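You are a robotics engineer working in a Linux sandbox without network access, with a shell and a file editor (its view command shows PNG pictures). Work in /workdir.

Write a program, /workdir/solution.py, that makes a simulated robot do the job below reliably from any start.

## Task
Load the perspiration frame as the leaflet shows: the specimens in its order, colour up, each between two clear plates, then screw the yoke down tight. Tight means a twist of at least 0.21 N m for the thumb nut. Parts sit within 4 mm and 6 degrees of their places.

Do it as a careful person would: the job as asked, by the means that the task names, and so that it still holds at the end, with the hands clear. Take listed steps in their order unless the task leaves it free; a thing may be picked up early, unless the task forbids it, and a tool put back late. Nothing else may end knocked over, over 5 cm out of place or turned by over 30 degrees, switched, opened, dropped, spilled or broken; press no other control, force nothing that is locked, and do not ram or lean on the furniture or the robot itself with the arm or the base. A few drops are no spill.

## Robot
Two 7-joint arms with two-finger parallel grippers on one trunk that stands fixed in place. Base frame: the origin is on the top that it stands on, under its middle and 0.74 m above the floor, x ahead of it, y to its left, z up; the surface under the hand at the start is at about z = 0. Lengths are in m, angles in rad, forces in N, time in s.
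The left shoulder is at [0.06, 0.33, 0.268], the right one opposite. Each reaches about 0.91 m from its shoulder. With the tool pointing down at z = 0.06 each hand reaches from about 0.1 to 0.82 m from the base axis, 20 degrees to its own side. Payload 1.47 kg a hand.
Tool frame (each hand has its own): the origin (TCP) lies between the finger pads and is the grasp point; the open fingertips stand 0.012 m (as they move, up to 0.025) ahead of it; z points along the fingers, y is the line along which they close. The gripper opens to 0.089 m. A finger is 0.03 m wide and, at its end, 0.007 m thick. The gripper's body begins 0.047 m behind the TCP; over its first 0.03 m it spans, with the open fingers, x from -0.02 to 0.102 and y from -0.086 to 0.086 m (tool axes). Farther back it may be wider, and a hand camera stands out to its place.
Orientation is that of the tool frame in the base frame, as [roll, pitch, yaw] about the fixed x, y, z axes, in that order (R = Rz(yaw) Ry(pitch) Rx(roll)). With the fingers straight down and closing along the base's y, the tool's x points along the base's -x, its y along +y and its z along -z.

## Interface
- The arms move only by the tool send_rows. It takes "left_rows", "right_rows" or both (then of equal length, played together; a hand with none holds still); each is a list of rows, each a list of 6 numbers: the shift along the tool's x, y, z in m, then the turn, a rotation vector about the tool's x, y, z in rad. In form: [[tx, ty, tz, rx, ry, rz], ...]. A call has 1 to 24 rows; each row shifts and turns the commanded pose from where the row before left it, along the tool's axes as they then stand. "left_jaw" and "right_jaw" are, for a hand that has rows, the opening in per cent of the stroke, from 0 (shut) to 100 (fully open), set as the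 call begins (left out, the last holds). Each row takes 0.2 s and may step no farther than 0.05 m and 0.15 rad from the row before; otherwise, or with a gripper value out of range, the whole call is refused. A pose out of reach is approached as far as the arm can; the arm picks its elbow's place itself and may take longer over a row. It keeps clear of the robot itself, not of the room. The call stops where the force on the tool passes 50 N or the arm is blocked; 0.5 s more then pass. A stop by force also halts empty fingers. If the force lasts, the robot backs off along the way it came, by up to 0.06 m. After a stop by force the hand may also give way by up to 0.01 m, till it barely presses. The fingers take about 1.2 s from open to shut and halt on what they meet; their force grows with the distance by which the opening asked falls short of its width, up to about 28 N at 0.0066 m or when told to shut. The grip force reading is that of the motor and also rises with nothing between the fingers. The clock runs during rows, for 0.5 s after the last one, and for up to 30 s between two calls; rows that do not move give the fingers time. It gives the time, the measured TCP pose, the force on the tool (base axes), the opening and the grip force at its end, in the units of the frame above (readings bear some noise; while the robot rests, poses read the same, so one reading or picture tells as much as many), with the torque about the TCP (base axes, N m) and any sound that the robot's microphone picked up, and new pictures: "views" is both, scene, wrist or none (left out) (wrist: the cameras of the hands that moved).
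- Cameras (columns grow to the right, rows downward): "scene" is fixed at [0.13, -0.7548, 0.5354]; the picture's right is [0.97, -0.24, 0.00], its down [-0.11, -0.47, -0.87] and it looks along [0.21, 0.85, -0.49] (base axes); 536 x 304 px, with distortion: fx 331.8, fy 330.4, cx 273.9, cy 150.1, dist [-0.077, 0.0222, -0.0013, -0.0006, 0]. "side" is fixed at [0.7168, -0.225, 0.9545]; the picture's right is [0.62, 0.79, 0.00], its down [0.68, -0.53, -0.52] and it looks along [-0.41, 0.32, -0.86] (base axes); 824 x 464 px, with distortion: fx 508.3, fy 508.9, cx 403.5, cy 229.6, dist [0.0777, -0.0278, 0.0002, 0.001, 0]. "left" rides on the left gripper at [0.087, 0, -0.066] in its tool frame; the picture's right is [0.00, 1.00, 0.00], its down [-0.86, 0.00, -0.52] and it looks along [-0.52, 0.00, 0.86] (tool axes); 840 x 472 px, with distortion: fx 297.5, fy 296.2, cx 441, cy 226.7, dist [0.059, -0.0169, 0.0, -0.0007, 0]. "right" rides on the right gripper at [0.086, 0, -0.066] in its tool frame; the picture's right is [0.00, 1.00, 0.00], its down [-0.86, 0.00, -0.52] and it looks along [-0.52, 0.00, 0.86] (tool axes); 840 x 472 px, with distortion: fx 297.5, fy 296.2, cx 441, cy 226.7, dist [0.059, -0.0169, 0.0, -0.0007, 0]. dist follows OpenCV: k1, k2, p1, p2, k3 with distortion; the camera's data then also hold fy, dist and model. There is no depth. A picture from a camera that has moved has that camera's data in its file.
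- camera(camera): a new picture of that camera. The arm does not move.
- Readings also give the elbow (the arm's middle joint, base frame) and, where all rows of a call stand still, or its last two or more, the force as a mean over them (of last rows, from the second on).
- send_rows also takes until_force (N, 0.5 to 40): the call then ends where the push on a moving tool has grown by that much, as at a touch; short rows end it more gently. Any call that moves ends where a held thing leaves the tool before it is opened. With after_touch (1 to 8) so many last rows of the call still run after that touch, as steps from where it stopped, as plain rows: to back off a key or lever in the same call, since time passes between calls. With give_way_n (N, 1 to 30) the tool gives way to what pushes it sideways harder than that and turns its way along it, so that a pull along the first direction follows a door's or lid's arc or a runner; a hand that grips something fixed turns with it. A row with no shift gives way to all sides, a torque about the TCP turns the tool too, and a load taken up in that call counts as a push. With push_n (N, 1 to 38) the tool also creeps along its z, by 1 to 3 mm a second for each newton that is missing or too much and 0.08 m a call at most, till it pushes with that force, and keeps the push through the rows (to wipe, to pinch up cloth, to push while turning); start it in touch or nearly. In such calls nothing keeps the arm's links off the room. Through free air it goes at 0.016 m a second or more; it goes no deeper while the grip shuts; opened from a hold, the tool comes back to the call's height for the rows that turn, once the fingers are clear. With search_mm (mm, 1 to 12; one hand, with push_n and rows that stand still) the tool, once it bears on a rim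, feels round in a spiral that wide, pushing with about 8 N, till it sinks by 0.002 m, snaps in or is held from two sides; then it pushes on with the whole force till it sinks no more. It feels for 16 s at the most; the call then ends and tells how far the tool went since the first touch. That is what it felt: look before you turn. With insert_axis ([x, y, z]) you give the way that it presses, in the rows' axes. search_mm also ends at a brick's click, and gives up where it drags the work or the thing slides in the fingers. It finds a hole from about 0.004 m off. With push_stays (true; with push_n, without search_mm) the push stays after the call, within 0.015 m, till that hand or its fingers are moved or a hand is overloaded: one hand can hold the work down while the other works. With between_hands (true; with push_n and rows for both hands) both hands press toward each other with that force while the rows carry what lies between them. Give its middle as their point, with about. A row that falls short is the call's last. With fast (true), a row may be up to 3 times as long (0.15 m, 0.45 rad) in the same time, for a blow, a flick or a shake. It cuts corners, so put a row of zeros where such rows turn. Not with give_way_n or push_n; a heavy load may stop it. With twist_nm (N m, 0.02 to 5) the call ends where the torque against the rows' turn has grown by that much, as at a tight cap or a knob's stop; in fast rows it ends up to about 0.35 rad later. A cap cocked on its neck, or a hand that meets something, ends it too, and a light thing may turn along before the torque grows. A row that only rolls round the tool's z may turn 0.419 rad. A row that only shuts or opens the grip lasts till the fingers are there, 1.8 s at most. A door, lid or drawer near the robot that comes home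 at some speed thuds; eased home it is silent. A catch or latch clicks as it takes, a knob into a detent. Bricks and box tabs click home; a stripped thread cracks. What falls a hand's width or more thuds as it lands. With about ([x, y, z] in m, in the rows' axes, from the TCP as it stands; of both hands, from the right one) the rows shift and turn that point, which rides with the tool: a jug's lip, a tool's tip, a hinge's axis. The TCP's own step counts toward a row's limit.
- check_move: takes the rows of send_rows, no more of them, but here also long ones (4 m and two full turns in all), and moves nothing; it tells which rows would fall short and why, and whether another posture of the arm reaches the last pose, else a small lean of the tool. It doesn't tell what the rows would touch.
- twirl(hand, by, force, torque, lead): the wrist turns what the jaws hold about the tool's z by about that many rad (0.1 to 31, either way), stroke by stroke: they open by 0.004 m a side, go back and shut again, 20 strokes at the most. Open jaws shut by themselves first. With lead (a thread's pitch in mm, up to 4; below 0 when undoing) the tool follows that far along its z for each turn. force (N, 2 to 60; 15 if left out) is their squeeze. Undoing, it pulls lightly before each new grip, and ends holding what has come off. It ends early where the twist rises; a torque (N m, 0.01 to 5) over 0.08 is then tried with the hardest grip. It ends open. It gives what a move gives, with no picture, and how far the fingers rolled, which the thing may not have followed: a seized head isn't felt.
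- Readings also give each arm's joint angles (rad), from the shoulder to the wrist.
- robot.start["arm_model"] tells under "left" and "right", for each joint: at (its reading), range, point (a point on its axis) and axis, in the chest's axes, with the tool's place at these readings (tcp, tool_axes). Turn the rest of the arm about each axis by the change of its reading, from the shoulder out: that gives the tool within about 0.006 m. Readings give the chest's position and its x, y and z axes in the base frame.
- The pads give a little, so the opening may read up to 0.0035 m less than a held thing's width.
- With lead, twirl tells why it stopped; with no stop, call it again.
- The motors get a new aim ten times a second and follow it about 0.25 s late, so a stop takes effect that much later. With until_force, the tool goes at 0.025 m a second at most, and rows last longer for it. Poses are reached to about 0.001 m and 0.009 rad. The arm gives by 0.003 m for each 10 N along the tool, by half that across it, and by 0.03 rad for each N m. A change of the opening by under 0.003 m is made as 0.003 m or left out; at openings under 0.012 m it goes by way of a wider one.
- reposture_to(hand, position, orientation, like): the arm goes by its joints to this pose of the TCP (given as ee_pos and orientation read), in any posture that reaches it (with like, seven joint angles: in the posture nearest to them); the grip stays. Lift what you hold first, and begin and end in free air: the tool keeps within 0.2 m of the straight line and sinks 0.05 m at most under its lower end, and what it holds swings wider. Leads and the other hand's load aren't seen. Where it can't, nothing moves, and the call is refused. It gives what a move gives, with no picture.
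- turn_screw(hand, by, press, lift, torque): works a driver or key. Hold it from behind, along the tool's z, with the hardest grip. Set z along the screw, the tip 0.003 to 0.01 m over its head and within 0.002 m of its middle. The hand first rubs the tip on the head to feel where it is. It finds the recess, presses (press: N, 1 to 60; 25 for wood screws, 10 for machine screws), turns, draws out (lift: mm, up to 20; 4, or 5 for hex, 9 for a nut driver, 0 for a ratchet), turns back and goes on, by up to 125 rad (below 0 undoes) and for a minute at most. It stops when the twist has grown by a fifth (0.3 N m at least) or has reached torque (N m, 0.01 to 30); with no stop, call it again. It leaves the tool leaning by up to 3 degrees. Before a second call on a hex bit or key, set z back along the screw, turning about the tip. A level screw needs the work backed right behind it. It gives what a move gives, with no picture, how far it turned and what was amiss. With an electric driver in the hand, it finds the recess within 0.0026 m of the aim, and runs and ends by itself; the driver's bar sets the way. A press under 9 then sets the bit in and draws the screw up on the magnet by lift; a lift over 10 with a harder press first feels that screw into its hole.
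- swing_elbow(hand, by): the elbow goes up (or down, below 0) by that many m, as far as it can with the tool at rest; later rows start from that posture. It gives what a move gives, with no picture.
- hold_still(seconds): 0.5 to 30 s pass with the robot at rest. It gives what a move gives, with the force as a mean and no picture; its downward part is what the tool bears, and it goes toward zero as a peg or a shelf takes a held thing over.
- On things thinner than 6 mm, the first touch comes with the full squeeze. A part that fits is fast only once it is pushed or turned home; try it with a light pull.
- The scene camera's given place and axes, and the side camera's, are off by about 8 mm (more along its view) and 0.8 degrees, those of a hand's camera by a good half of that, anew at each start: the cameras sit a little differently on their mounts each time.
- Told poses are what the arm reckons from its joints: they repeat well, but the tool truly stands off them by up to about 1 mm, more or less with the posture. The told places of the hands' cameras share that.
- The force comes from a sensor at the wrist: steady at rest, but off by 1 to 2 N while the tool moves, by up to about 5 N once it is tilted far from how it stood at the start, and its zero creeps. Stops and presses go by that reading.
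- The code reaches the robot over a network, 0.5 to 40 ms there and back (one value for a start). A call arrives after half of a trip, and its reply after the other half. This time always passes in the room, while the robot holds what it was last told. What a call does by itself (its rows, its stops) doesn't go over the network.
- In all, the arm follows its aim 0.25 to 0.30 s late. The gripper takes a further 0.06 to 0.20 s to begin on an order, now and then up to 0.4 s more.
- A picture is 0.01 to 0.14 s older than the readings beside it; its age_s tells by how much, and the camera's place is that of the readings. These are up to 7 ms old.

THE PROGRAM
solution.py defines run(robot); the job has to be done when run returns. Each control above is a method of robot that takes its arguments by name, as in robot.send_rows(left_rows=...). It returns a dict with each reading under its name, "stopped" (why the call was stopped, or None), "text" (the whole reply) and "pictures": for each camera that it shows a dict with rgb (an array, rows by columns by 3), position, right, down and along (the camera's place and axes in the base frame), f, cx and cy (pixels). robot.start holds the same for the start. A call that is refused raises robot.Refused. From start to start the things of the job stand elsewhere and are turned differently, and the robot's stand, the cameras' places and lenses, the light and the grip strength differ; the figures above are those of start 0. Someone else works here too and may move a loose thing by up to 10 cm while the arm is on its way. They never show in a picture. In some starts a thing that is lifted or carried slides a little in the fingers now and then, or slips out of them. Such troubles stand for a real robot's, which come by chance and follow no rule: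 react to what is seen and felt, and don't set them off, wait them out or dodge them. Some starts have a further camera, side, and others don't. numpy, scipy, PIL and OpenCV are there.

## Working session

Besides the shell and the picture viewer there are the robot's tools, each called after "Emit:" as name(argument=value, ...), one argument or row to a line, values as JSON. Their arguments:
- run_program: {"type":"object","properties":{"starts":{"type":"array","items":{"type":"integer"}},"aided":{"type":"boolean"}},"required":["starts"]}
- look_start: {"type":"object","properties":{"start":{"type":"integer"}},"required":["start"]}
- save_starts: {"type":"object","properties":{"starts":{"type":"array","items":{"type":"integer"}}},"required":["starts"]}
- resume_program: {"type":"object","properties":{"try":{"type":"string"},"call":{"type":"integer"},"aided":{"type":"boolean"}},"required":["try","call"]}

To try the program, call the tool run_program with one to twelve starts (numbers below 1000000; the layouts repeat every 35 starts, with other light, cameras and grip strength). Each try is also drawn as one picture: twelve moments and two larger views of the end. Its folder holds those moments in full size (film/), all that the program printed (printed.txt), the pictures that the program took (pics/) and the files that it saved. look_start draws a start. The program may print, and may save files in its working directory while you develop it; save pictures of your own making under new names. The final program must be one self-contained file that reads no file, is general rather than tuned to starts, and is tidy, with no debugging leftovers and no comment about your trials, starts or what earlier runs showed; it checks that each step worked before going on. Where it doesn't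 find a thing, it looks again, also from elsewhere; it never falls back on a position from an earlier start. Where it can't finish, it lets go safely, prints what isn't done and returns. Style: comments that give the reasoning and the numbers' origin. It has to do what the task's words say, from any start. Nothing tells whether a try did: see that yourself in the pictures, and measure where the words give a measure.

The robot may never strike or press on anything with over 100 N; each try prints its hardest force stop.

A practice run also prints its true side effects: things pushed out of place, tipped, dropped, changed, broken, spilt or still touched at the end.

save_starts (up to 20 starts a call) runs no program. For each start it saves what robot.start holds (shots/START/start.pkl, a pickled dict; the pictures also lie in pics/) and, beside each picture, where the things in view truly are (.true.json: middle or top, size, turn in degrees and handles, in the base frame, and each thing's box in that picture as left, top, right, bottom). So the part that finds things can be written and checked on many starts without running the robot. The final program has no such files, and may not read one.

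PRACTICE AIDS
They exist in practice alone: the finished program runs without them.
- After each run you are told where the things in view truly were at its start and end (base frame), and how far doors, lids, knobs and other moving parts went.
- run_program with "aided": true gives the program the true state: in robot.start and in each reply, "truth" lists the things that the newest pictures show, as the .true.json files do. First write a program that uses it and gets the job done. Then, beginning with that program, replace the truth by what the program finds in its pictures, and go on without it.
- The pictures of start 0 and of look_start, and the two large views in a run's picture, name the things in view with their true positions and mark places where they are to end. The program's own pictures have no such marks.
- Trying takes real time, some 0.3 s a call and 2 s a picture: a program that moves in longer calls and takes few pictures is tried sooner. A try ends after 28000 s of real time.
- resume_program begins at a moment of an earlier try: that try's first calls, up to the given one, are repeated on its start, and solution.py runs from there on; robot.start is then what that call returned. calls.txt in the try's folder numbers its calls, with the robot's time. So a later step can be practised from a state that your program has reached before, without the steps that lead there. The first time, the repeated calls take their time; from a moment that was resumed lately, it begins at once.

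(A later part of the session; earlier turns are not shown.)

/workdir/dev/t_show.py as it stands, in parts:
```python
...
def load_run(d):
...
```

```bash
cd /workdir/dev; cat hook.py main_dev.py build.sh resume.py _resume.py t_show.py offline.py t_fit.py; cat ../tools/sumr.py; ls ../runs | tail -30; ls ../runs/021_start1; du -sh ../runs; df -h /workdir | tail -1
```

```text
# ---- development logging
import pickle, time
class Spy:
    def __init__(s, robot):
        s.r=robot; s.start=robot.start; s.Refused=robot.Refused; s.log=[]; s.tag=''; s.n=0; s.count={}; s.truth=robot.start.get('truth'); s.state={}
        s.note(robot.start)
        global SPY; SPY=s
    def note(s,rep):
        if rep.get('truth'): s.truth=rep['truth']
        s.state.update({k:v for k,v in rep.items() if k not in('pictures','arm_model','text','truth')})
        for cam,p in rep.get('pictures',{}).items():
            k=s.count[cam]=s.count.get(cam,-1)+1
            s.log.append(dict({a:b for a,b in p.items() if a!='rgb'},cam=cam,k=k,n=s.n,tag=s.tag,state=dict(s.state),truth=rep.get('truth')))
    def __getattr__(s,name):
        def f(**k):
            s.n+=1
            if name=='camera':
                import sys; f=sys._getframe(2); s.tag=f.f_code.co_name
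            rep=getattr(s.r,name)(**k); s.note(rep)
            if rep['stopped'] and 'as much as was asked' not in rep['stopped']: print('  [%d] %s stopped: %s'%(s.n,name,rep['stopped'].split(';')[0]))
            elif rep['stopped'] and VERBOSE: h='left' if 'left_rows' in k else 'right'; print('  [%d] touch z=%.1f'%(s.n,1000*rep[h+'_ee_pos'][2]),rep[h+'_ft_force'],rep[h+'_torque'],rep['stopped'][:22])
            if name=='reposture_to' and np.abs(np.subtract(k['like'],rep[k['hand']+'_joint angles'])).max()>0.05: print('  [%d] reposture'%s.n,k['hand'],np.round(k['like'],2),rep[k['hand']+'_joint angles'])
            if name=='check_move' and 'short' in rep['text']: print('  [%d] check:'%s.n,rep['text'].split('(row')[-1][:75])
            for l in rep['text'].split('\n'):
                if any(w in l.split(':')[0] for w in('sound','hear','micro')): print('  [%d]'%s.n,l)
            return rep
        return f
    def save(s): pickle.dump(s.log,open('log.pkl','wb'))

np.set_printoptions(precision=2,suppress=True,linewidth=200)
SPY=None; VERBOSE=False
NM={'frame':'frame base','clear plate':'acrylic plate','pressure plate':'pressure plate','yoke':'yoke bar','thumb nut':'thumb nut'}
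def six(p): return np.r_[p[:3,3]*1000,np.degrees(rotation_vector(p[:3,:3]))].round(1)
def log(*a,truth=None,view=None):
    x=[]
    if truth and SPY and SPY.truth:
        k,p=truth; c=[t for t in SPY.truth if t['name']==NM.get(k.name,'webbing specimen')]
        if c:
            t=min(c,key=lambda t:np.linalg.norm(np.array(t['centre'])-p[:3,3])); d=apply(inverse(p),t['centre'])*1000
            x=['| true',d[:2].round(1),'foot %.1f'%(t['foot_top_z'][0]*1000-p[2,3]*1000),'yaw %.1f'%np.degrees(wrap(2*(np.radians(t['yaw'])-heading(p)))/2),'tilt',t['tilt']]
    print('[%d]'%(SPY.n if SPY else 0),*a,*x)

STATES={}
def dump(job):
    names=lambda k:k.name
    st={k:v for k,v in SPY.start.items() if k not in('truth','text')}
    st['pictures']={c:{k:v for k,v in p.items() if k!='rgb'} for c,p in st['pictures'].items()}
    STATES[SPY.n]=dict(start=st,wanted={k.name:v for k,v in job.wanted.items()},parts=[(p.kind.name,p.pose,p.score) for p in job.parts],
        attrs={k:v for k,v in vars(job).items() if isinstance(v,(float,int,np.ndarray))},leaflet=job.pilot.leaflet,readings=dict(SPY.state),
        arms=[(a.mount,a.calibrated,a.cast) for a in job.pilot.arms])
    pickle.dump(STATES,open('states.pkl','wb'))
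def restore(robot,S):
    K={k.name:k for k in KIT}; now=dict(robot.start); spy=Spy(robot); spy.start=S['start']; job=Job(spy)
    job.pilot.arms[0].readings.update(S['readings']); job.pilot.arms[0].readings.update(now)
    spy.state.update(S['readings'])
    job.wanted={K[k]:v for k,v in S['wanted'].items()}; job.parts=[Part(K[k],p,s) for k,p,s in S['parts']]
    vars(job).update(S['attrs']); job.pilot.set_room(S['leaflet'])
    for a,(m,c,t) in zip(job.pilot.arms,S['arms']): a.mount,a.calibrated,a.cast=m,c,t
    return spy,job

def run(robot):
    robot=Spy(robot); job=Job(robot); t=time.time()
    try: job.work(); print('DONE')
    except Trouble as e: print('TROUBLE',e); dump(job)
    finally:
        robot.save(); print('real',round(time.time()-t))
cd /workdir/dev; cat p1_core.py p2a_view.py p2b_find.py p2c_fit.py p3_job.py hook.py ${1:-main_dev.py} > ../solution.py; python3 -m pyflakes ../solution.py 2>/dev/null; python3 -m py_compile ../solution.py
# usage: resume.py run_dir call main_file  -> builds solution.py with the state embedded
import sys,pickle,base64,zlib,subprocess
d,n,main=sys.argv[1],int(sys.argv[2]),sys.argv[3]
S=pickle.load(open(d+'/states.pkl','rb')); print(list(S)); S=S[n]
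open('/workdir/dev/_resume.py','w').write("\nimport base64,zlib\nSAVED=pickle.loads(zlib.decompress(base64.b64decode(%r)))\n"%base64.b64encode(zlib.compress(pickle.dumps(S)))+open('/workdir/dev/'+main).read())
subprocess.run(['sh','/workdir/dev/build.sh','_resume.py'])

import base64,zlib
SAVED=pickle.loads(zlib.decompress(base64.b64decode(b'eJzVWXdcFMceB6SIiCUaS9S4sWJDQFEUzZwSnShqbPiIGnHvbuAOjttzby9wVuyoG8XnWpLYMVHQqLEiGhcsIZhIFMUWEcQCigVjbE9ffLPt4CiKefnD7Ie7m53fb2Z+ZeY339+POOflT1o5iM80zot1MTMkzXBC083MUCYT0nLDWEeGgw7yw3oYUDgThlCYiTJzn3FeEOTV+7nDhLXNIMitvWv5ravfQ3CahgMC7vsjtp7ITNF6ZGRIRk8ZxREq91anbkzstwDyE9VDsx8kvYBpcg9iPcURwh9Fa5DIrixdsYFkaRiKnmR5PXNdaW69MQLRYRGkiYNg38FVGQWz+rH1y5KkpSE48KXwfCUTIym9kSFIY4QBSYrzTzacSJv9DgX5043md3KqPRiCB1iHnsEZUOUg/P64BYJfp95dqqN3QvDwSdZFzAZVLkDoMiO2lmRJg5qKkQx54DfBCv2x/aIOsNO92kBw9cxRsoHqE8TWpvUROnuzXxiT82vyyXWQ3/+4U2RhTgQEZ7vOnjK4dW/E1pe4q7S7zTYqd+LY199cG43YOtKQahteFqialq8nz16Z6d+xo8m2t203mVrB+KC4Vl9T4vla2Piy1fiM4B8331+zCxt/+UzXNrldIZ/cfFtN33a3IHgkdjSDaTXEDiveOLJBS62/+YtP8gK1YyF/Xp4ZFHg2m2RZ3AobR6NDZobAptfbjAne61FQ3DyoS5nGaS+2sMaOFOxZiZ+MlYQV2Utko/C9ZXabdUSy0mvjsyNXtK3ChxBb06TXMBYaryUdYQ0yIrFZ0yYw28hoiTZZvcM0FI28oy0GRk/SNGnl2NphNNJQRjNDWzQMt4xjXUROjnUzaiWWZVyww1wuyFHNzedGcl7BjsE15nI6H9ZFy1hNSBjiFB7ALYiXqDVYxz7csGHDBr/Ej/gV7MBw6gVBTTaZ+tY6n5gGUPLE0SPbF/Gbiz72fvnBVcBhMusiuoPTddX5Cavpupddqw8eXdLo4+EvmtwHoSf8jn3vncUrhhBHO2upGOMrBtdeljRrxKAf+F/DcwojO13hVwQtMhQ+L+alpUkDZYx4xeiNe3o+PaI9AaiZzseX+BaDrPjsK/keedJox3AOqphDv+DnJOukicVvk94PFx78ZsVv6qPdhAcbSXhjvpVozlq9uTJ1XaQ1vWanndgwYN9uvt+sgoxVB1cA7rFr2KohITzpF+LTMSnIXn2XaEqLDBzrSpNaPYkbLmQECjPjM/bDw30DNpxItyj2td8VVavc6PnP9zKPZoMBkH5W99Z+Pm0c0e+B5kI1fSUJ2U0WsgR0CWpeXNCjI6iWrxb9Fz25ThbbBn2nvzJp4eJ8UD1fKdyyCECeTfSVbgxU0auksCJ5akqC8ib4xjBG9pvoKXq25LfXeUq39O5U4L8dhG7xPxk4bKnNMxmpKV+4lgysrqcOSqHZwjoLt0K1HdWsa24b15kXQTYV5pbVNBfk7p0z9dTunGo6yl7GN3RUapT7s/URiqN6gwslfwz+dF51HaVwv0h6kD1UrQLybG+/ow55PTqyZHwH7CizXls+zr7O1DfByV/Eh2/rOnN50KJ71XSUeAp3XAPtRrkk/rv3LfBG0e/m9rbXZ6+9AQJNYuTia8R6tPGanl/N6FcQ2nj/aYdL/DTgPyF10Fkgym0oddSMY2VjnzXAzlG7y8a+GVnVi33PfAWJd4Pfdw6P+ipmNa/sSmmrDAfVdNTBQsOioOUzLRbWnaSjwyQ+7C7dEsFnTiQjg7g1Da8dOjMO4wiPfXcjYmpiEDeeHt/3XizGESDgeFBUAgZxq9Ub9mZkYRD32NE69eh6AcSJJIRdh0EJUm75tJrUR0s7xCdAldwQb+80B78xL9PfzcMzWnOuJ85uj6rm5ZOz7tXts/sGhmYDDjkmGru+ivc/8/V3Ol9HuPdS3KDwKWFV8GIpTQJ+smGR7Skjiue+nwJBzvtCq2U5LPIacvLz6QkvV2J0eqp79PFzAfMgyG6c/sM39ddI5ANFH/Yfe0+D4RDloPtt0TZMnqXaH9fdKJEvHY8e/59t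l3Djpz29Quup8TSNSly/SDlYLXJprlFnjHOTZRYIjqaJ+Asr6UzG6m14qyJi4kvKKMHfV7B2iigtUU7HL2eo922fNgavLuDjUU8hfy9vE7iR2UIafWHp6WGBJ3tAcGdVmOtjbiAEJzNbCPtIIt/Ojs8y9X4O+ctjBQTaHkPzzzTxiNshkXOv7lywvv1IPHqIiNghGC7lQdLaI11Ex0M+KKmjT4gfWRbruZoNOOqIWi6QHsTWYDQmORPznDPUsfcybJ26z3AK1gsC2rhSgLWIdWcoyhBWFpHyNkTaUcGe8sqSlB3LI1IgyyORFSmV3lL7IotOK5yzIgmn156wu8Hh1vh83d4dsf6ZO8bpPdp1TjV749OwwvBHyw+64D3v2PbLu1NNGKfHrRk0YlaygNOdfn82X4V0t9/uk6V7WP5M8a8+U1WQrVluYVQ2gXcWPlnMqCX40JTxBdi8Z2O31XV4nJu4jGrXOP0wJguHIjVDIp9N6JKPcxXIH2mKOuGUEZOF3HDtnGqRSxNJnD11qYM3feZHEQEtpvFYvRdVHidgd5wKSyg9HgTBjT496nd3vm2vHp9h/XavR13cOGFpO7DWt0MguJc+OnNuCSWRr+WuxDlsEQS33MXMF4IkIf/1iJUELMK6H87bBME1Zav9cuRpzz0bu0ujr3cRYwHmO7eBvP4kHIJuZTZqqcBKilW6USNdHB0cyhylSDfpvaxNbolHCYIt4kFnUKS7xGN3hEA1kzql57WSWfC15RpDGhmklbK6cJqMRlywI+uhMSCSJkwGksHvDjgRR1rCbEIafTQyCh11rchgoGLs+upE0AgZ7bo81QYLsmcy4RzSjBPJ0smdrVSU2HBndJZoNWG0MFywE04nTCTNiJEkMgCbo+Jd7hzsPE+8zeMkjUpst7bytMlcNQQOvlSuv5TvAzJiPnXuFF9+XFXzVcUn4pQuOHBqSANJ43RV18s+YdX1rZiuBtW8MWt5kB9bDLh5mGs+95fV7DykeFF9j8tVqrn23bS8dsvTq1DnzdSM7I+FjByAv4Jqnv04n1PHlMrf8zXyvxB0f5nHbx0SWjR5X7HN7JdX9Bud3ScXyP1A4VPoDVWF65ea9v8tbiorv2O7qJVfr76oyI8hDMkwtFjiiPR5jS4Dk3p7Fq4tAA9gg8QPXW/bZHsx8qt+C93PgPtSP4Ayn0I/MDhspOvYA3+LL8RSqiYK41ARxgzNtrBu+OCGG1Bl0LdU9ggXPtbp+X3Q/vKTzNArG2xrxm9Z1LbTgAKln1f4FHorN/9Q1fpVf4/sNWmE0bQxwlyuEqxzhqo4nchZSR34zHvrDn/+0x6MAKXgDUH6Ff13/Y+eqLoO3GQZcyhyBuSnSmU5mOY4/ZkAzCqtAyv1WIzQlcYtqaGUdqMRaSRKB/CnEoVaHr44HsmXLvhDSN68HldSOOalOk03CLjJV+H2hlNsjUoLx5tGLX44NLJRpYVjxZpVFY7BTdFQvTAYEO5b56YQfCc3VC7ibjkDwcYHSc9xBgPBbRHBaXGmEqgV4GQlheMVwr2H/oTgnGi9iRBcfXGg9cbVsZUWjk8KwMJ7F+RvCHgsKhWCLKkUW2XhOM1dsZ9SsOcfismVa+WFYz5TcZDiMsUktlJweVcdU4wu59dlrF+x1MyvldGUMi0EcxTuykrNWzGEf5J18S+WmvlrSmU4R5ymcSmuVzkJhf9BqXj3SFVjCH4flDrBH0zDmYOiccVSs16EYQ0gf1aGGeCqBI4R6y34lhBlMBOkeJGTBGOhjQSppiwMwegQIUD59mZiMkGFS/M9F4wx4g5Mayhtmr+3Ym0zss2J9ujlzSvWXUWLvKGWKrdDkTg6tIZp9dLFf67gO4EhozB2YR049l30OaKtBI1n0psJvZHAIUyj4yLX4ruCbSFHMLEfc/QgvCQJdKRR24FjZwnriduBoIy2xQmNTsjttYTaSpBmItqi0Qm/MfhDmqOQNlDk1FDR0XgWzIaNjQgjnt6gR2ZlIrwcVsKgN6LOwuBwDN3EiovwYlsogmK4CkJ2/ycI2fOfIKT/2yhk84qWFI/+2yxjt7dQxvdsEhExlMWgxbwGA2HWUTQmLhak7tWZ8PXBH1/88cNbQejqLc5C0tHyoGiEGHlhNcXgpdWU1hooTSMo4uPt4+9LRBPCMrhN0CTWgzRSeAgtaCD8/w0HKtusYvRBkqwGUorECJssoFRaIc7hESInVtJkoilhjNamr9k2m4bEQW6oILivJL9vlfJLEmGCvfDd/OyF71DRuQFvoXPLy9j97ZPRwjpja4u35qtwvc/jcXeSPYfzD9Z9SqiHFfN+nqPuB+zI551Drz296bQffH/+0wGpL++DnSiwZUJqFFjwsJPbJ5rp/OEVPy3qu4rhaRdvUsvFgUf/Op3d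Go/L2Bq3teWwYrAOhGrCx+2qIv+yx/XxVVf540JCQub22wYcxoSE5AyfB1T4Pff2TrHKP/+VCctnR68f0E/uCgyXHw2/TBbz6M+FzX2W5PPWnk2tK7fvBY+6eh6Jx4odToiPGZ9u4Rcez5tRo2QW6Pd0borbn5PAESpFY8qZy6ekfljvyeJ8PrGox9dmshhcbgqInJCd/7diycnJu4q3AAes0N5WCSANv8+briiGLN7/A3U303I=')))

def run(robot):
    robot,job=restore(robot,SAVED); L,R=job.pilot.arms
    try: job.nuts()
    finally: robot.save()
import sys; sys.path.insert(0,'/workdir/dev')
from t_fit import *
import re
def load_run(d):
    vs=run_views(g,d)
    for a in {v.arm for v in vs}:
        m=top_colour([v for v in vs if v.arm is a and v.meta['tag']=='look_around']); a.cast=m-m.mean()
    for l in open(d+'/printed.txt'):
        m=re.search(r'calibrated (\w+) \S+ \[(.*?)\]',l)
        if m:
            x=np.array(m[2].split(),float); a=[v.arm for v in vs if v.arm.side==m[1]][0]; a.mount=a.mount@nudge(np.r_[x[:3]/1000,np.radians(x[3:])])
    return {v.meta['n']:v for v in vs}
def crop(v,items,box=(270,10),k=2,size=(300,400)):
    im=cv2.resize(bgr(v),None,fx=k,fy=k,interpolation=cv2.INTER_CUBIC)
    for kd,p in items: draw(im,v,kd,p,k)
    return im[k*box[1]:k*(box[1]+size[1]),k*box[0]:k*(box[0]+size[0])]
def load_resumed(d,sd,n):
    """views of a resumed try; sd,n: folder and key of the dumped state"""
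    S=pickle.load(open(sd+'/states.pkl','rb'))[n]; L=pickle.load(open(d+'/log.pkl','rb')); rd=dict(S['start'])
    arms={c:Arm(Fake(S['start']),rd,c) for c in('left','right')}
    for a,(m,c,t) in zip(arms.values(),S['arms']): a.mount,a.calibrated,a.cast=m,c,t
    out={}
    for c in arms:
        Lc=[l for l in L if l['cam']==c and l['n']>0]; fs=sorted(glob.glob(f"{d}/pics/*_{c}.png"))[-len(Lc):]
        for l,f in zip(Lc,fs):
            rd.update(l['state']); v=View(arms[c],dict(l,rgb=cv2.imread(f)[...,::-1])); v.meta=l; v.file=f; out[l['n']]=v
    return out,S
import sys,pickle,glob,json,os,numpy as np,cv2
sys.path.insert(0,'/workdir/tools')
from mont import mont
def load_code(parts):
    g={}; src=''.join(open('/workdir/dev/'+p).read() for p in parts); open('/tmp/_code.py','w').write(src); exec(compile(src,'/tmp/_code.py','exec'),g); return g
T=pickle.load(open('/workdir/tools/allt.pkl','rb'))
class Fake:
    def __init__(s,st): s.start=st
def start_views(g,s):
    st=pickle.load(open(f'/workdir/shots/{s}/start.pkl','rb')); r=Fake(st); rd=dict(st)
    return [g['View'](g['Arm'](r,rd,c),st['pictures'][c]) for c in('left','right')]
def run_views(g,d,tag=None):
    L=pickle.load(open(d+'/log.pkl','rb')); st0=pickle.load(open('/workdir/shots/0/start.pkl','rb'))
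    st=dict(L[0]['state']); st['arm_model']=st0['arm_model']; st['pictures']={l['cam']:l for l in L if l['k']==0}
    rd=dict(st); arms={c:g['Arm'](Fake(st),rd,c) for c in('left','right')}; out=[]
    for l in L:
        if l['cam'] not in arms or (tag and not l['tag'].startswith(tag)): continue
        fs=sorted(glob.glob(f"{d}/pics/*_{l['cam']}.png")); rgb=cv2.imread(fs[l['k']])[...,::-1]
        rd.update(l['state']); v=g['View'](arms[l['cam']],dict(l,rgb=rgb)); v.meta=l; v.file=fs[l['k']]; out.append(v)
    return out
def bgr(v): return np.clip(np.exp(v.log)-12,0,255).astype(np.uint8)[...,::-1].copy()
import sys,time; sys.path.insert(0,'/workdir/dev')
from offline import *
g=load_code(['p1_core.py','p2a_view.py','p2b_find.py','p2c_fit.py']); globals().update({k:v for k,v in g.items() if k[0]!='_'})
np.set_printoptions(precision=2,suppress=True,linewidth=160)
def draw(im,v,kind,pose,k=1):
    e=Edges(v,kind,pose,np.zeros(6)); o,w=e.offsets()
    for p,oo,ww,sh in zip(e.pixels,o,w,e.shown):
        c=(0,255,0) if abs(oo)<1.2 and ww>0.1 else (0,0,255) if sh else (255,0,0)
        cv2.circle(im,(int(round((p[0]+.5)*k-.5)),int(round((p[1]+.5)*k-.5))),1,c,-1)
def six(p): return np.r_[p[:3,3]*1000,np.degrees(rotation_vector(p[:3,:3]))]
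def old_views(d):
    L=pickle.load(open(d+'/log.pkl','rb')); st=pickle.load(open('/workdir/shots/0/start.pkl','rb')); rd=dict(st)
    arms={c:Arm(Fake(st),rd,c) for c in('left','right')}; out=[]
    for l in L:
        if l['cam'] in arms: rd.update(l['state']); v=View(arms[l['cam']],l); v.meta=l; out.append(v)
    return out
if __name__=='__main__':
    for d in('003','005','006'):
        try: print(d,[(i,v.meta['tag'],v.arm.side,v.camera[:3,3].round(2).tolist()) for i,v in enumerate(old_views(f'runs/{d}_start0'))])
        except Exception as e: print(d,e)
import sys,glob,re
for pat in sys.argv[1:]:
  for d in sorted(glob.glob('/workdir/runs/'+pat+'_start*')):
    L=open(d+'/printed.txt').read().split('\n'); print('==',d.split('/')[-1],sum('LAY' in l for l in L),'lays',L[-2][:120])
    last=''
    for l in L:
        if 'LAY' in l: last=l
        hit=re.search(r'DROP|TROUBLE|Error|failed|stopped: (?!the twist)|sound|survey.*\(|search|RECOVER|NOTE',l)
        m=re.search(r'\]\s+(size|aim|frame|on stud) (?:[a-z ]*?)(\d\.\d+)',l)
        if m and float(m[2])<0.6: hit=True
        m=re.search(r'aim \S+ \[(.*?)\]',l)
        if m and max(abs(float(x)) for x in m[1].split())>2.5: hit=True
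        m=re.search(r'laid \| true \[(.*?)\] foot (\S+) yaw (\S+)',l)
        if m and (max(abs(float(x)) for x in m[1].split())>2 or abs(float(m[2]))>1.6 or abs(float(m[3]))>2): hit=True
        m=re.search(r'lowered \[(.*?)\]',l)
        if m and abs(float(m[1].split()[2]))>3: hit=True
        if hit:
            if last: print('   ',last); last=''
            print('   ',l[:170])
008_start26
008_start3
008_start4
008_start7
008_start9
009_start10
009_start20
009_start22
009_start23
009_start30
009_start32
009_start4
009_start6
010_start0
011_start0
012_start0
013_start0
014_start0
015_start0
016_start0
017_start0
018_start0
019_start0
020_start0
021_start1
021_start2
021_start3
021_start5
021_start6
021_start7
calls.txt
film
film.png
log.pkl
pics
printed.txt
solution.py
states.pkl
579M	../runs
/dev/vda        252G  2.2G   79G   3% /
```

```bash
cd /workdir; for s in 1 3 5 6 7; do echo == $s; grep -E "LAY|size|aim|frame|lowered|laid|calibrated" runs/021_start$s/printed.txt | cut -c1-170 | head -45; done
```

```text
== 1
[24] LAY clear plate
[40] calibrated left 0.2982634031632305 [-2.7  0.5 -5.2 -0.4 -0.  -0. ] [188.3  -7.7   0.    0.    0.   86.3]
[43]   size clear plate 0.88 [ 2.2  1.  -2.6  0.   0.1  0.2] | true [-1.8 -0.2] foot 2.6 yaw 0.3 tilt 0
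[45]   size clear plate 0.83 [ 0.8 -0.1 -1.8  0.3  0.4 -0. ] | true [-2.6 -0.1] foot 1.8 yaw 0.3 tilt 0
[52]   aim 0.48 [-0.6 -0.4  0.5 -0.  -1.7 -0.1] | true [-1.6 -0.3] foot -1.3 yaw 0.8 tilt 1
[52]   frame 1.0 [0.5 0.1 0.2] | true [-0.8  0.2] foot 0.0 yaw 0.5 tilt 0
[56]   lowered [-0.1 -0.1 74.5  0.1  0.3 -0.1] [ 0.2  1.  -0.2] [-0.04, 0.03, 0.01]
[60]   aim 0.53 [-0.6 -0.4  0.2  0.1 -1.3 -0.2] | true [-1.3  0.6] foot -0.1 yaw 0.8 tilt 0
[60]   frame 1.0 [-0.  -0.2 -0. ] | true [-0.8  0.4] foot 0.0 yaw 0.5 tilt 0
[64]   lowered [ 0.2  0.3 74.1  0.1  0.2 -0.1] [ 0.2  0.6 -0.5] [-0.02, 0.03, 0.01]
[68]   aim 0.42 [-0.6 -0.4  0.8  0.  -1.9 -0.2] | true [-1.3 -0.5] foot -1.1 yaw 0.8 tilt 0
[68]   frame 1.0 [-0.2  0.1 -0.1] | true [-0.6  0.3] foot 0.0 yaw 0.6 tilt 0
[75]   lowered [ 0.4 -0.4 61.1  0.2 -0.1  0. ] [0.8 4.4 1.5] [-0.1, 0.02, 0.04]
[79]   aim 0.39 [-0.6 -0.3  0.8 -0.  -1.5 -0.1] | true [-1.9 -0.1] foot -1.1 yaw -0.2 tilt 1
[79]   frame 1.0 [ 0.  -0.1  0.1] | true [-0.6  0.5] foot 0.0 yaw 0.5 tilt 0
[85]   lowered [ 0.4  0.1 59.7  0.1 -0.  -0.3] [-0.1  1.  -0.6] [0.0, 0.02, -0.01]
[89]   aim 0.41 [-0.4 -0.4  1.6 -0.  -0.1 -0.2] | true [-1.3 -0.3] foot -3.9 yaw 0.5 tilt 3
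[89]   frame 1.0 [-0.2 -0.  -0. ] | true [-0.4  0.5] foot 0.0 yaw 0.6 tilt 0
[93]   lowered [-0.1 -0.  72.4  0.   0.2  0.1] [ 0.1  0.3 -1.3] [-0.06, -0.01, 0.01]
TROUBLE the clear plate doesn't go into the frame
== 3
[23] LAY clear plate
[36] calibrated right 0.42451435069587773 [ 4.7  1.4  3.3 -0.   0.5  0.3] [ 280.3 -234.4    0.     0.     0.    -0.3]
[40]   size clear plate 0.96 [ 0.9  1.  -1.1 -0.1  0.1 -1.3] | true [ 0.8 -0.7] foot 1.1 yaw 0.0 tilt 0
[42]   size clear plate 0.94 [-0.7 -0.5  0.5 -0.1 -0.4 -0.1] | true [ 1.5 -0.2] foot -0.5 yaw 0.2 tilt 0
[50]   aim 0.74 [-0.7 -0.3 -0.1 -0.1 -1.3 -0.1] | true [-1.5 -0.9] foot 2.7 yaw 0.3 tilt 0
[50]   frame 1.0 [ 0.   1.1 -0.2] | true [-0.4  1.3] foot 0.0 yaw 0.5 tilt 0
[60]   lowered [ 0.3  0.  41.1  0.  -0.2  0.1] [-3.  -0.4  0.1] [0.04, 0.02, 0.01]
[64]   aim 0.97 [-0.7 -0.4  1.4  0.4  1.9  0.1] | true [-0.9 -0.4] foot -1.4 yaw 0.5 tilt 2
[64]   frame 1.0 [0.  0.5 0.1] | true [-0.4  0.8] foot 0.0 yaw 0.4 tilt 0
[72]   lowered [-0.4 -0.1  1.7 -0.1  0.1  0.1] [-0.4  0.   0.4] [-0.03, -0.04, 0.01]
[75]   laid | true [-1.6  0.1] foot 0.0 yaw 0.4 tilt 0
[75] LAY red specimen
[78]   size red specimen 1.0 [-7.5 -5.2  1.1  0.2  0.4 -1. ] | true [1.2 0.1] foot -1.1 yaw 1.0 tilt 0
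[80]   size red specimen 1.0 [0.4 0.3 0.5 0.3 0.4 0.1] | true [ 0.8 -0.2] foot -0.5 yaw 0.9 tilt 0
[87]   aim 0.85 [-0.2 -0.8  0.8  0.1 -0.5 -0.3] | true [-0.7 -0.7] foot -0.3 yaw 0.6 tilt 0
[87]   frame 0.93 [0.3 0.1 0. ] | true [-0.7  0.8] foot 0.0 yaw 0.3 tilt 0
[95]   lowered [ 0.2 -0.7  1.7  0.1  0.1 -0.1] [-0.2 -0.2  0.4] [0.02, -0.03, 0.0]
[98]   laid | true [-0.3 -0.8] foot 0.0 yaw 0.3 tilt 0
[98] LAY clear plate
[102]   size clear plate 0.96 [10.6 -8.5 -3.1  0.1 -0.1 -1.4] | true [-1.  0.] foot 3.1 yaw 0.2 tilt 0
[104]   size clear plate 0.85 [ 0.5 -0.1 -1.5  0.   0.3 -0. ] | true [-1.6  0.1] foot 1.5 yaw 0.2 tilt 0
[111]   aim 0.9 [-0.6 -0.7 -1.3  0.3 -0.2 -0.5] | true [-0.4 -0.9] foot 0.1 yaw 0.2 tilt 0
[111]   frame 1.0 [-0.3 -0.3 -0. ] | true [-0.4  1. ] foot 0.0 yaw 0.4 tilt 0
[120]   lowered [-0.2 -0.3  0.  -0.2 -0.1 -0.3] [0.1 0.4 0. ] [0.04, 0.0, 0.02]
[123]   laid | true [-1.6 -0. ] foot 0.6 yaw 0.4 tilt 0
[123] LAY blue specimen
[156]   size blue specimen 1.0 [-8.4 -8.1  2.5 -0.2 -0.2 -1.1] | true [-0.3  2.2] foot -2.5 yaw 1.1 tilt 0
[158]   size blue specimen 0.94 [ 0.9  0.5  1.3 -0.3  0.4  0.2] | true [-1.2  1.7] foot -1.3 yaw 0.9 tilt 0
== 5
[24] LAY clear plate
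[38] calibrated left 0.4911837336495114 [-1.6  1.2  2.2 -0.5 -0.  -0.1] [401.2 126.9   0.    0.    0.    1.5]
[41]   size clear plate 0.92 [-4.5 -6.7 -2.4 -0.  -0.2  1. ] | true [-1.2 -0.1] foot 2.4 yaw -0.5 tilt 0
[43]   size clear plate 0.83 [ 1.1  0.7 -1.6 -0.3  0.4 -0.1] | true [-2.3 -0.8] foot 1.6 yaw -0.4 tilt 0
[50]   aim 0.74 [-0.3  0.4 -2.4  0.  -0.8  0.2] | true [-2.  -0.5] foot 1.9 yaw 0.2 tilt 1
[50]   frame 1.0 [ 0.  -0.4 -0. ] | true [-0.2  0.5] foot 0.0 yaw -0.4 tilt 0
[57]   lowered [-0.   0.1 70.  -0.2 -0.2  0.1] [ 0.7 -0.5  0.2] [0.07, 0.11, -0.01]
[61]   aim 0.81 [0.  0.  0.4 0.  2.9 0.1] | true [-2.3 -0.7] foot -2.2 yaw -0.6 tilt 4
[61]   frame 1.0 [-0.3 -0.1 -0.1] | true [0.1 0.6] foot 0.0 yaw -0.4 tilt 0
[74]   lowered [ 0.7  0.  -0.5  0.  -0.3 -0.2] [-2.1 -0.9 -0.5] [0.09, 0.16, -0.03]
[77]   laid | true [-1.1 -0.6] foot 0.0 yaw -0.4 tilt 0
[77] LAY red specimen
[80]   size red specimen 1.0 [ 9.1  9.2  0.3  0.  -0.2 -1.2] | true [-0.4  0.1] foot -0.3 yaw -0.3 tilt 0
[82]   size red specimen 0.88 [ 0.3  0.4  0.1 -0.3  0.   0. ] | true [-0.7 -0.4] foot -0.1 yaw -0.3 tilt 0
[89]   aim 0.92 [ 0.6  0.9 -0.1 -0.2  0.  -0.1] | true [-1.3 -0.3] foot -0.3 yaw -0.1 tilt 0
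[89]   frame 1.0 [-0.1  0.1  0. ] | true [0.1 0.5] foot 0.0 yaw -0.4 tilt 0
[97]   lowered [-0.7  0.2  0.7 -0.2  0.1  0.2] [0.2 0.  0.1] [0.05, 0.06, 0.0]
[100]   laid | true [-1.1 -0.5] foot 0.0 yaw 0.6 tilt 0
[100] LAY clear plate
[103]   size clear plate 0.92 [-1.2  3.7 -2.6 -0.2 -0.2  0.9] | true [-1.5 -0.7] foot 2.6 yaw -0.4 tilt 0
[105]   size clear plate 0.85 [ 0.8  0.2 -1.6 -0.2  0.3  0. ] | true [-2.4 -0.9] foot 1.6 yaw -0.4 tilt 0
[112]   aim 0.74 [-0.4  0.4 -2.1 -0.2 -1.3  0.2] | true [-2.1  0.2] foot 1.5 yaw -0.6 tilt 1
[112]   frame 1.0 [ 0.1 -0.1  0. ] | true [-0.   0.7] foot 0.0 yaw -0.4 tilt 0
[117]   lowered [ 0.3  0.7 64.9  0.  -0.2 -0.4] [ 0.8 -0.2 -0.5] [0.03, 0.12, -0.01]
[121]   aim 0.74 [-0.   0.   0.1  0.   0.3  0. ] | true [-2.2 -0.9] foot 1.0 yaw -0.6 tilt 1
[121]   frame 1.0 [-0.1 -0.1 -0.1] | true [0.  0.8] foot 0.0 yaw -0.4 tilt 0
[125]   lowered [-0.5 -0.1 64.6  0.  -0.3  0.4] [ 0.1 -0.4 -0.7] [0.06, 0.01, -0.01]
[129]   aim 0.81 [ 0.  -0.   0.1 -0.   1.3 -0. ] | true [-1.7 -0.3] foot -0.5 yaw -0.2 tilt 3
[129]   frame 1.0 [0.2 0.2 0. ] | true [-0.1  0.6] foot 0.0 yaw -0.4 tilt 0
[133]   lowered [ 0.1  0.  64.6  0.1  0.  -0.2] [ 0.1 -0.6 -0.3] [0.07, 0.05, -0.02]
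[137]   aim 0.84 [-0.   0.   0.1 -0.1  0.3  0. ] | true [-1.4 -0.7] foot 1.1 yaw -0.6 tilt 1
[137]   frame 1.0 [ 0.1  0.2 -0. ] | true [-0.2  0.4] foot 0.0 yaw -0.4 tilt 0
[142]   lowered [ 0.5  0.3 64.1  0.3 -0.   0.2] [ 0.2 -0.2 -0.1] [0.03, 0.03, -0.01]
[146]   aim 0.77 [ 0.1 -0.   0.   0.1  0.6 -0. ] | true [-2.3 -0.1] foot 0.2 yaw -0.3 tilt 2
[146]   frame 1.0 [-0.1 -0.1 -0. ] | true [-0.1  0.5] foot 0.0 yaw -0.4 tilt 0
[154]   lowered [ 0.8 -0.3 48.7 -0.1 -0.2 -0.1] [-1.1 -0.5  0.1] [0.04, 0.06, -0.02]
TROUBLE the clear plate doesn't go into the frame
== 6
[24] LAY clear plate
[40] calibrated left 0.3246312215289092 [ 6.7 -1.2  0.1  0.4  0.3 -0.1] [276.8 165.5   0.    0.    0.   10.9]
[43]   size clear plate 0.88 [-9.6 10.6 -3.   0.1  0.1 -0.6] | true [-0.   0.5] foot 3.0 yaw -0.2 tilt 0
[45]   size clear plate 0.85 [-0.3 -0.4 -1.7  0.  -0.4 -0.2] | true [0.3 0.8] foot 1.7 yaw 0.1 tilt 0
[52]   aim 0.89 [-0.9  0.3 -1.7  0.1 -0.  -0.2] | true [-0.9 -0.9] foot 0.7 yaw 0.5 tilt 0
[52]   frame 1.0 [-0.2 -0.7  0.1] | true [0.5 1.1] foot 0.0 yaw 0.0 tilt 0
[60]   lowered [-0.2  0.1 -0.7  0.1  0.1  0. ] [-0.1  0.3  0.7] [-0.04, 0.04, 0.01]
[63]   laid | true [-1.4 -0.9] foot 0.0 yaw 0.0 tilt 0
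[63] LAY red specimen
[78] calibrated right 0.24655992409139213 [-0.5 -0.2  0.5  0.1  0.   0. ] [277.1 164.7   0.    0.    0.   11.3]
[81]   size red specimen 1.0 [-0.2  0.5  0.6 -0.  -0.1 -1.6] | true [ 0.2 -0.8] foot -0.6 yaw 0.1 tilt 0
[83]   size red specimen 1.0 [ 0.7  0.4  0.5 -0.1 -0.2  0.1] | true [-0.5 -1.2] foot -0.5 yaw -0.0 tilt 0
[90]   aim 0.92 [-1.   0.1  2.7  0.2  1.9  0.4] | true [ 0.7 -0.4] foot -3.2 yaw -0.7 tilt 0
[90]   frame 0.9 [-0.4 -0.2 -0.1] | true [0.5 1.5] foot 0.0 yaw -0.2 tilt 0
[97]   lowered [-0.3 -0.4  4.1 -0.2  0.2 -0.1] [-0.2 -0.2  0.6] [0.06, -0.06, 0.02]
[101]   aim 0.92 [-0.3 -0.   0.3 -0.1  0.3  0.1] | true [ 1.1 -1.1] foot -4.9 yaw -0.7 tilt 2
[101]   frame 0.9 [-0.  -0.2  0.1] | true [0.6 1.7] foot 0.0 yaw -0.3 tilt 0
[109]   lowered [ 0.2 -0.5  4.8  0.1  0.1 -0.3] [-0.1 -0.2  1.6] [0.06, -0.16, 0.02]
[113]   aim 0.96 [ 0.4  0.2 -0.6 -0.1 -0.4 -0.1] | true [ 0.5 -0.7] foot -3.6 yaw -0.9 tilt 2
[113]   frame 0.9 [-0.2  0.1  0.1] | true [0.8 1.6] foot 0.0 yaw -0.3 tilt 0
[120]   lowered [-0.6  0.2  3.7 -0.2  0.3 -0.3] [-0.5 -0.3  0.3] [0.05, -0.08, 0.01]
[123]   laid | true [ 0.4 -0.8] foot 0.0 yaw -1.3 tilt 0
[123] LAY clear plate
[129]   size clear plate 0.9 [-8.9  9.2 -2.9 -0.1  0.1 -0.7] | true [0.7 0.8] foot 2.9 yaw -0.1 tilt 0
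[131]   size clear plate 0.81 [-0.5 -0.1 -1.7  0.2 -0.3 -0.1] | true [1.2 0.9] foot 1.7 yaw 0.0 tilt 0
[138]   aim 0.88 [-1.   0.3 -1.5 -0.1 -0.3 -0.1] | true [-0.7 -1.2] foot 0.6 yaw 0.8 tilt 0
[138]   frame 1.0 [ 0.3  0.9 -0.5] | true [0.5 0.8] foot 0.0 yaw 0.2 tilt 0
[143]   lowered [-0.5 -0.2 52.1 -0.2 -0.  -0.2] [-0.1  0.2 -0.3] [-0.02, -0.03, 0.0]
[147]   aim 0.97 [0.  0.  0.2 0.  1.3 0.1] | true [-0.8 -0.8] foot -0.7 yaw 0.8 tilt 1
[147]   frame 1.0 [ 0.4 -0.2  0.1] | true [0.1 0.9] foot 0.0 yaw 0.1 tilt 0
[153]   lowered [-0.  -0.4 51.4 -0.3  0.2 -0.4] [-0.7  0.3 -0.3] [-0.03, -0.07, 0.01]
[157]   aim 0.86 [-0.   0.   0.3  0.2  1.6  0. ] | true [-1.2 -0.9] foot -1.2 yaw 0.9 tilt 2
[157]   frame 1.0 [-0.4 -0.  -0. ] | true [0.5 0.9] foot 0.0 yaw 0.1 tilt 0
[165]   lowered [-0.1 -0.2 -0.6  0.   0.1  0.3] [-0.4 -0.2  0.9] [0.01, 0.01, 0.0]
[168]   laid | true [-0.7 -1.9] foot -0.4 yaw 1.1 tilt 0
[168] LAY blue specimen
[172]   size blue specimen 0.9 [ 0.7 -1.8  0.6  0.  -0.4 -1.9] | true [-1.  -0.2] foot -0.6 yaw 0.4 tilt 0
[174]   size blue specimen 1.0 [-1.  -0.1 -0.5  0.3 -0.7 -0.1] | true [-0.  -0.1] foot 0.5 yaw 0.4 tilt 0
== 7
[24] LAY clear plate
[39] calibrated left 0.3000732699528934 [-2.5 -2.6 -6.9  0.   0.2  0.2] [262.8  97.4   0.    0.    0.   80.5]
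[42]   size clear plate 0.92 [-5.3 -1.2 -2.3 -0.   0.   1.1] | true [ 0.7 -0.2] foot 2.3 yaw -0.1 tilt 0
[44]   size clear plate 0.85 [-0.1 -0.  -1.3 -0.  -0.3  0. ] | true [ 0.8 -0.2] foot 1.3 yaw -0.1 tilt 0
[51]   aim 0.9 [-0.9 -0.3 -1.  -0.  -0.3  0.3] | true [ 0.3 -0.1] foot 0.7 yaw 0.1 tilt 0
[51]   frame 1.0 [ 0.2 -0.  -0. ] | true [0.3 0.9] foot 0.0 yaw 0.5 tilt 0
[59]   lowered [-0.2 -0.5  0.4 -0.1 -0.4  0.1] [0.  0.2 0.5] [-0.01, 0.01, 0.02]
[62]   laid | true [-0.5 -0.2] foot 0.0 yaw 0.5 tilt 0
[62] LAY red specimen
[65]   size red specimen 0.9 [ 4.3  9.5  0.  -0.4 -0.5 -0.5] | true [-0.5 -0.3] foot -0.0 yaw 0.2 tilt 0
[67]   size red specimen 1.0 [1.1 0.4 0.5 0.2 0.2 0.1] | true [-1.6 -0.7] foot -0.5 yaw 0.1 tilt 0
[74]   aim 0.76 [ 1.1 -0.  -1.7 -0.   1.4  0. ] | true [-0.6 -0.5] foot 1.6 yaw -0.5 tilt 0
[74]   frame 0.93 [-0.1  0.1  0.1] | true [0.4 0.8] foot 0.0 yaw 0.5 tilt 0
[82]   lowered [-0.8 -0.2  0.6 -0.3  0.1  0.2] [0.1 0.4 0.5] [-0.03, 0.06, 0.0]
[85]   laid | true [-0.4 -0.4] foot 0.0 yaw 0.5 tilt 0
[85] LAY clear plate
[88]   size clear plate 0.88 [-5.2  6.5 -2.1 -0.1  0.   1.1] | true [ 1.2 -0.2] foot 2.1 yaw -0.1 tilt 0
[90]   size clear plate 0.83 [-0.6  0.2 -1.4 -0.  -0.2  0.1] | true [ 1.9 -0.4] foot 1.4 yaw -0.3 tilt 0
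[97]   aim 0.83 [-1.6 -0.2 -0.8  0.3 -0.5 -0.1] | true [-0. -0.] foot 0.7 yaw -0.1 tilt 0
[97]   frame 1.0 [-0.4  0.1 -0. ] | true [0.8 0.7] foot 0.0 yaw 0.5 tilt 0
[105]   lowered [-0.  -0.1 -1.2  0.2 -0.4 -0.1] [-0.2  0.1  0.3] [0.02, 0.04, 0.01]
[108]   laid | true [-0.1  0.5] foot 0.6 yaw 0.5 tilt 0
[108] LAY blue specimen
[111]   size blue specimen 1.0 [ -1.2 -11.6   1.4   0.4   0.2  -0.5] | true [-0.2 -0.9] foot -1.4 yaw 0.2 tilt 0
[113]   size blue specimen 1.0 [ 0.2 -0.3 -0.   0.   0.3  0.1] | true [-0.4 -0.6] foot 0.0 yaw 0.2 tilt 0
[120]   aim 0.76 [ 0.9 -0.1 -1.5  0.1  1.4  0.1] | true [0.  0.3] foot 0.8 yaw -0.4 tilt 0
[120]   frame 0.93 [ 0.2 -0.4 -0.1] | true [0.6 1.1] foot 0.0 yaw 0.6 tilt 0
[128]   lowered [-0.2  0.3  0.3 -0.1  0.1  0. ] [-0.2  0.8  0.6] [-0.1, 0.02, -0.01]
[131]   laid | true [-0.2 -0.1] foot -0.4 yaw -0.4 tilt 0
[131] LAY clear plate
[138]   size clear plate 0.88 [-0.6  5.5 -2.3  0.1 -0.1 -1.3] | true [-1.6 -0.3] foot 2.3 yaw 0.1 tilt 0
[140]   size clear plate 0.92 [ 0.3  0.1 -1.4  0.2  0.1  0. ] | true [-2.  -0.4] foot 1.4 yaw 0.1 tilt 0
[147]   aim 0.82 [-1.  -0.4 -0.9  0.1 -0.5 -0.2] | true [-0.3  0.2] foot 0.8 yaw -0.1 tilt 0
[147]   frame 1.0 [0.7 0.7 0.2] | true [-0.   0.4] foot 0.0 yaw 0.4 tilt 0
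[155]   lowered [-0.4 -0.3 -0.8  0.2 -0.1 -0.1] [0.3 0.7 0.6] [-0.03, -0.01, -0.01]
[158]   laid | true [ 0.1 -0.6] foot 0.2 yaw 0.4 tilt 0
[158] LAY yellow specimen
[173] calibrated right 0.26950450564618655 [-0.1 -3.3 -9.7  0.3 -0.  -0.1] [262.4  97.8   0.    0.    0.   81.2]
[176]   size yellow specimen 1.0 [-9.8  4.6  0.5  0.1 -0.3 -3.4] | true [ 0.  -0.5] foot -0.5 yaw -0.6 tilt 0
[178]   size yellow specimen 1.0 [-0.3  0.1  0.4 -0.5 -0.2 -0. ] | true [ 0.3 -0.5] foot -0.4 yaw -0.6 tilt 0
[185]   aim 0.75 [-2.2  0.1  3.  -0.1  2.1 -0.3] | true [2.2 0. ] foot -3.6 yaw 0.1 tilt 0
[185]   frame 0.95 [-0.4  0.3  0. ] | true [0.6 0.1] foot 0.0 yaw -0.3 tilt 0
[193]   lowered [ 0.3 -0.3  5.3 -0.1  0.2  0.2] [-0.6 -0.8  1.3] [0.05, -0.06, -0.01]
[197]   aim 0.7 [-1.8  0.7  2.3  0.   1.5 -0.1] | true [ 4.1 -0.9] foot -7.2 yaw 0.6 tilt 2
[197]   frame 0.91 [-0.2 -0.1  0. ] | true [0.8 0.3] foot 0.0 yaw -0.3 tilt 0
```

```bash
cd /workdir; python3 - <<'E'
import sys; sys.path.insert(0,'dev')
from t_show import *
V=load_run('runs/021_start5')
v=V[50]; 
for t in v.meta['truth'][:14]: print({k:x for k,x in t.items() if k not in('box',)})
print(v.meta['state'].keys())
E
python3 -c "import matplotlib; print(matplotlib.__version__)"
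```

```text
{'name': 'frame base', 'centre': [0.401, 0.127, 0.045], 'size': [0.17, 0.09, 0.09], 'yaw': -179.0, 'tilt': 0, 'foot_top_z': [0.0, 0.09]}
{'name': 'acrylic plate', 'centre': [0.212, 0.216, 0.015], 'size': [0.115, 0.058, 0.005], 'yaw': -3.0, 'tilt': 0, 'foot_top_z': [0.012, 0.017]}
{'name': 'webbing specimen', 'centre': [0.222, -0.245, 0.013], 'size': [0.1, 0.04, 0.002], 'yaw': -24.0, 'tilt': 0, 'foot_top_z': [0.012, 0.015]}
{'name': 'acrylic plate', 'centre': [0.217, 0.306, 0.015], 'size': [0.115, 0.058, 0.005], 'yaw': -3.0, 'tilt': 0, 'foot_top_z': [0.012, 0.017]}
{'name': 'webbing specimen', 'centre': [0.28, -0.111, 0.013], 'size': [0.1, 0.04, 0.002], 'yaw': -24.0, 'tilt': 0, 'foot_top_z': [0.012, 0.015]}
{'name': 'acrylic plate', 'centre': [0.221, 0.396, 0.015], 'size': [0.115, 0.058, 0.005], 'yaw': -3.0, 'tilt': 0, 'foot_top_z': [0.012, 0.017]}
{'name': 'webbing specimen', 'centre': [0.192, -0.312, 0.013], 'size': [0.1, 0.04, 0.002], 'yaw': -24.0, 'tilt': 0, 'foot_top_z': [0.012, 0.015]}
{'name': 'acrylic plate', 'centre': [0.44, 0.376, 0.015], 'size': [0.115, 0.058, 0.005], 'yaw': -7.0, 'tilt': 0, 'foot_top_z': [0.012, 0.017]}
{'name': 'webbing specimen', 'centre': [0.251, -0.178, 0.013], 'size': [0.1, 0.04, 0.002], 'yaw': -24.0, 'tilt': 0, 'foot_top_z': [0.012, 0.015]}
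{'name': 'acrylic plate', 'centre': [0.405, 0.127, 0.106], 'size': [0.115, 0.058, 0.005], 'yaw': 2.0, 'tilt': 1, 'foot_top_z': [0.103, 0.109]}
{'name': 'pressure plate', 'centre': [0.429, 0.286, 0.023], 'size': [0.115, 0.058, 0.022], 'yaw': -7.0, 'tilt': 0, 'foot_top_z': [0.012, 0.034]}
{'name': 'yoke bar', 'centre': [0.443, -0.06, 0.004], 'size': [0.158, 0.026, 0.008], 'yaw': -10.0, 'tilt': 0, 'foot_top_z': [0.0, 0.008]}
{'name': 'thumb nut', 'centre': [0.113, 0.079, 0.008], 'size': [0.03, 0.03, 0.016], 'yaw': -80.0, 'tilt': 0, 'foot_top_z': [0.0, 0.016]}
{'name': 'thumb nut', 'centre': [0.418, -0.198, 0.008], 'size': [0.03, 0.03, 0.016], 'yaw': -78.0, 'tilt': 0, 'foot_top_z': [0.0, 0.016]}
dict_keys(['stopped', 't', 'left_ee_pos', 'left_orientation', 'left_ft_force', 'left_torque', 'left_finger_gap', 'left_finger_force', 'left_joint angles', 'left_elbow', 'right_ee_pos', 'right_orientation', 'right_ft_force', 'right_torque', 'right_finger_gap', 'right_finger_force', 'right_joint angles', 'right_elbow', 'chest position', 'chest axes', 'left_mean force', 'right_mean force', "right joints allow a turn about the tool's z of", 'taken', "left joints allow a turn about the tool's z of", 'every row is in reach'])Traceback (most recent call last):
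  File "<string>", line 1, in <module>
    import matplotlib; print(matplotlib.__version__)
    ^^^^^^^^^^^^^^^^^
ModuleNotFoundError: No module named 'matplotlib'
```

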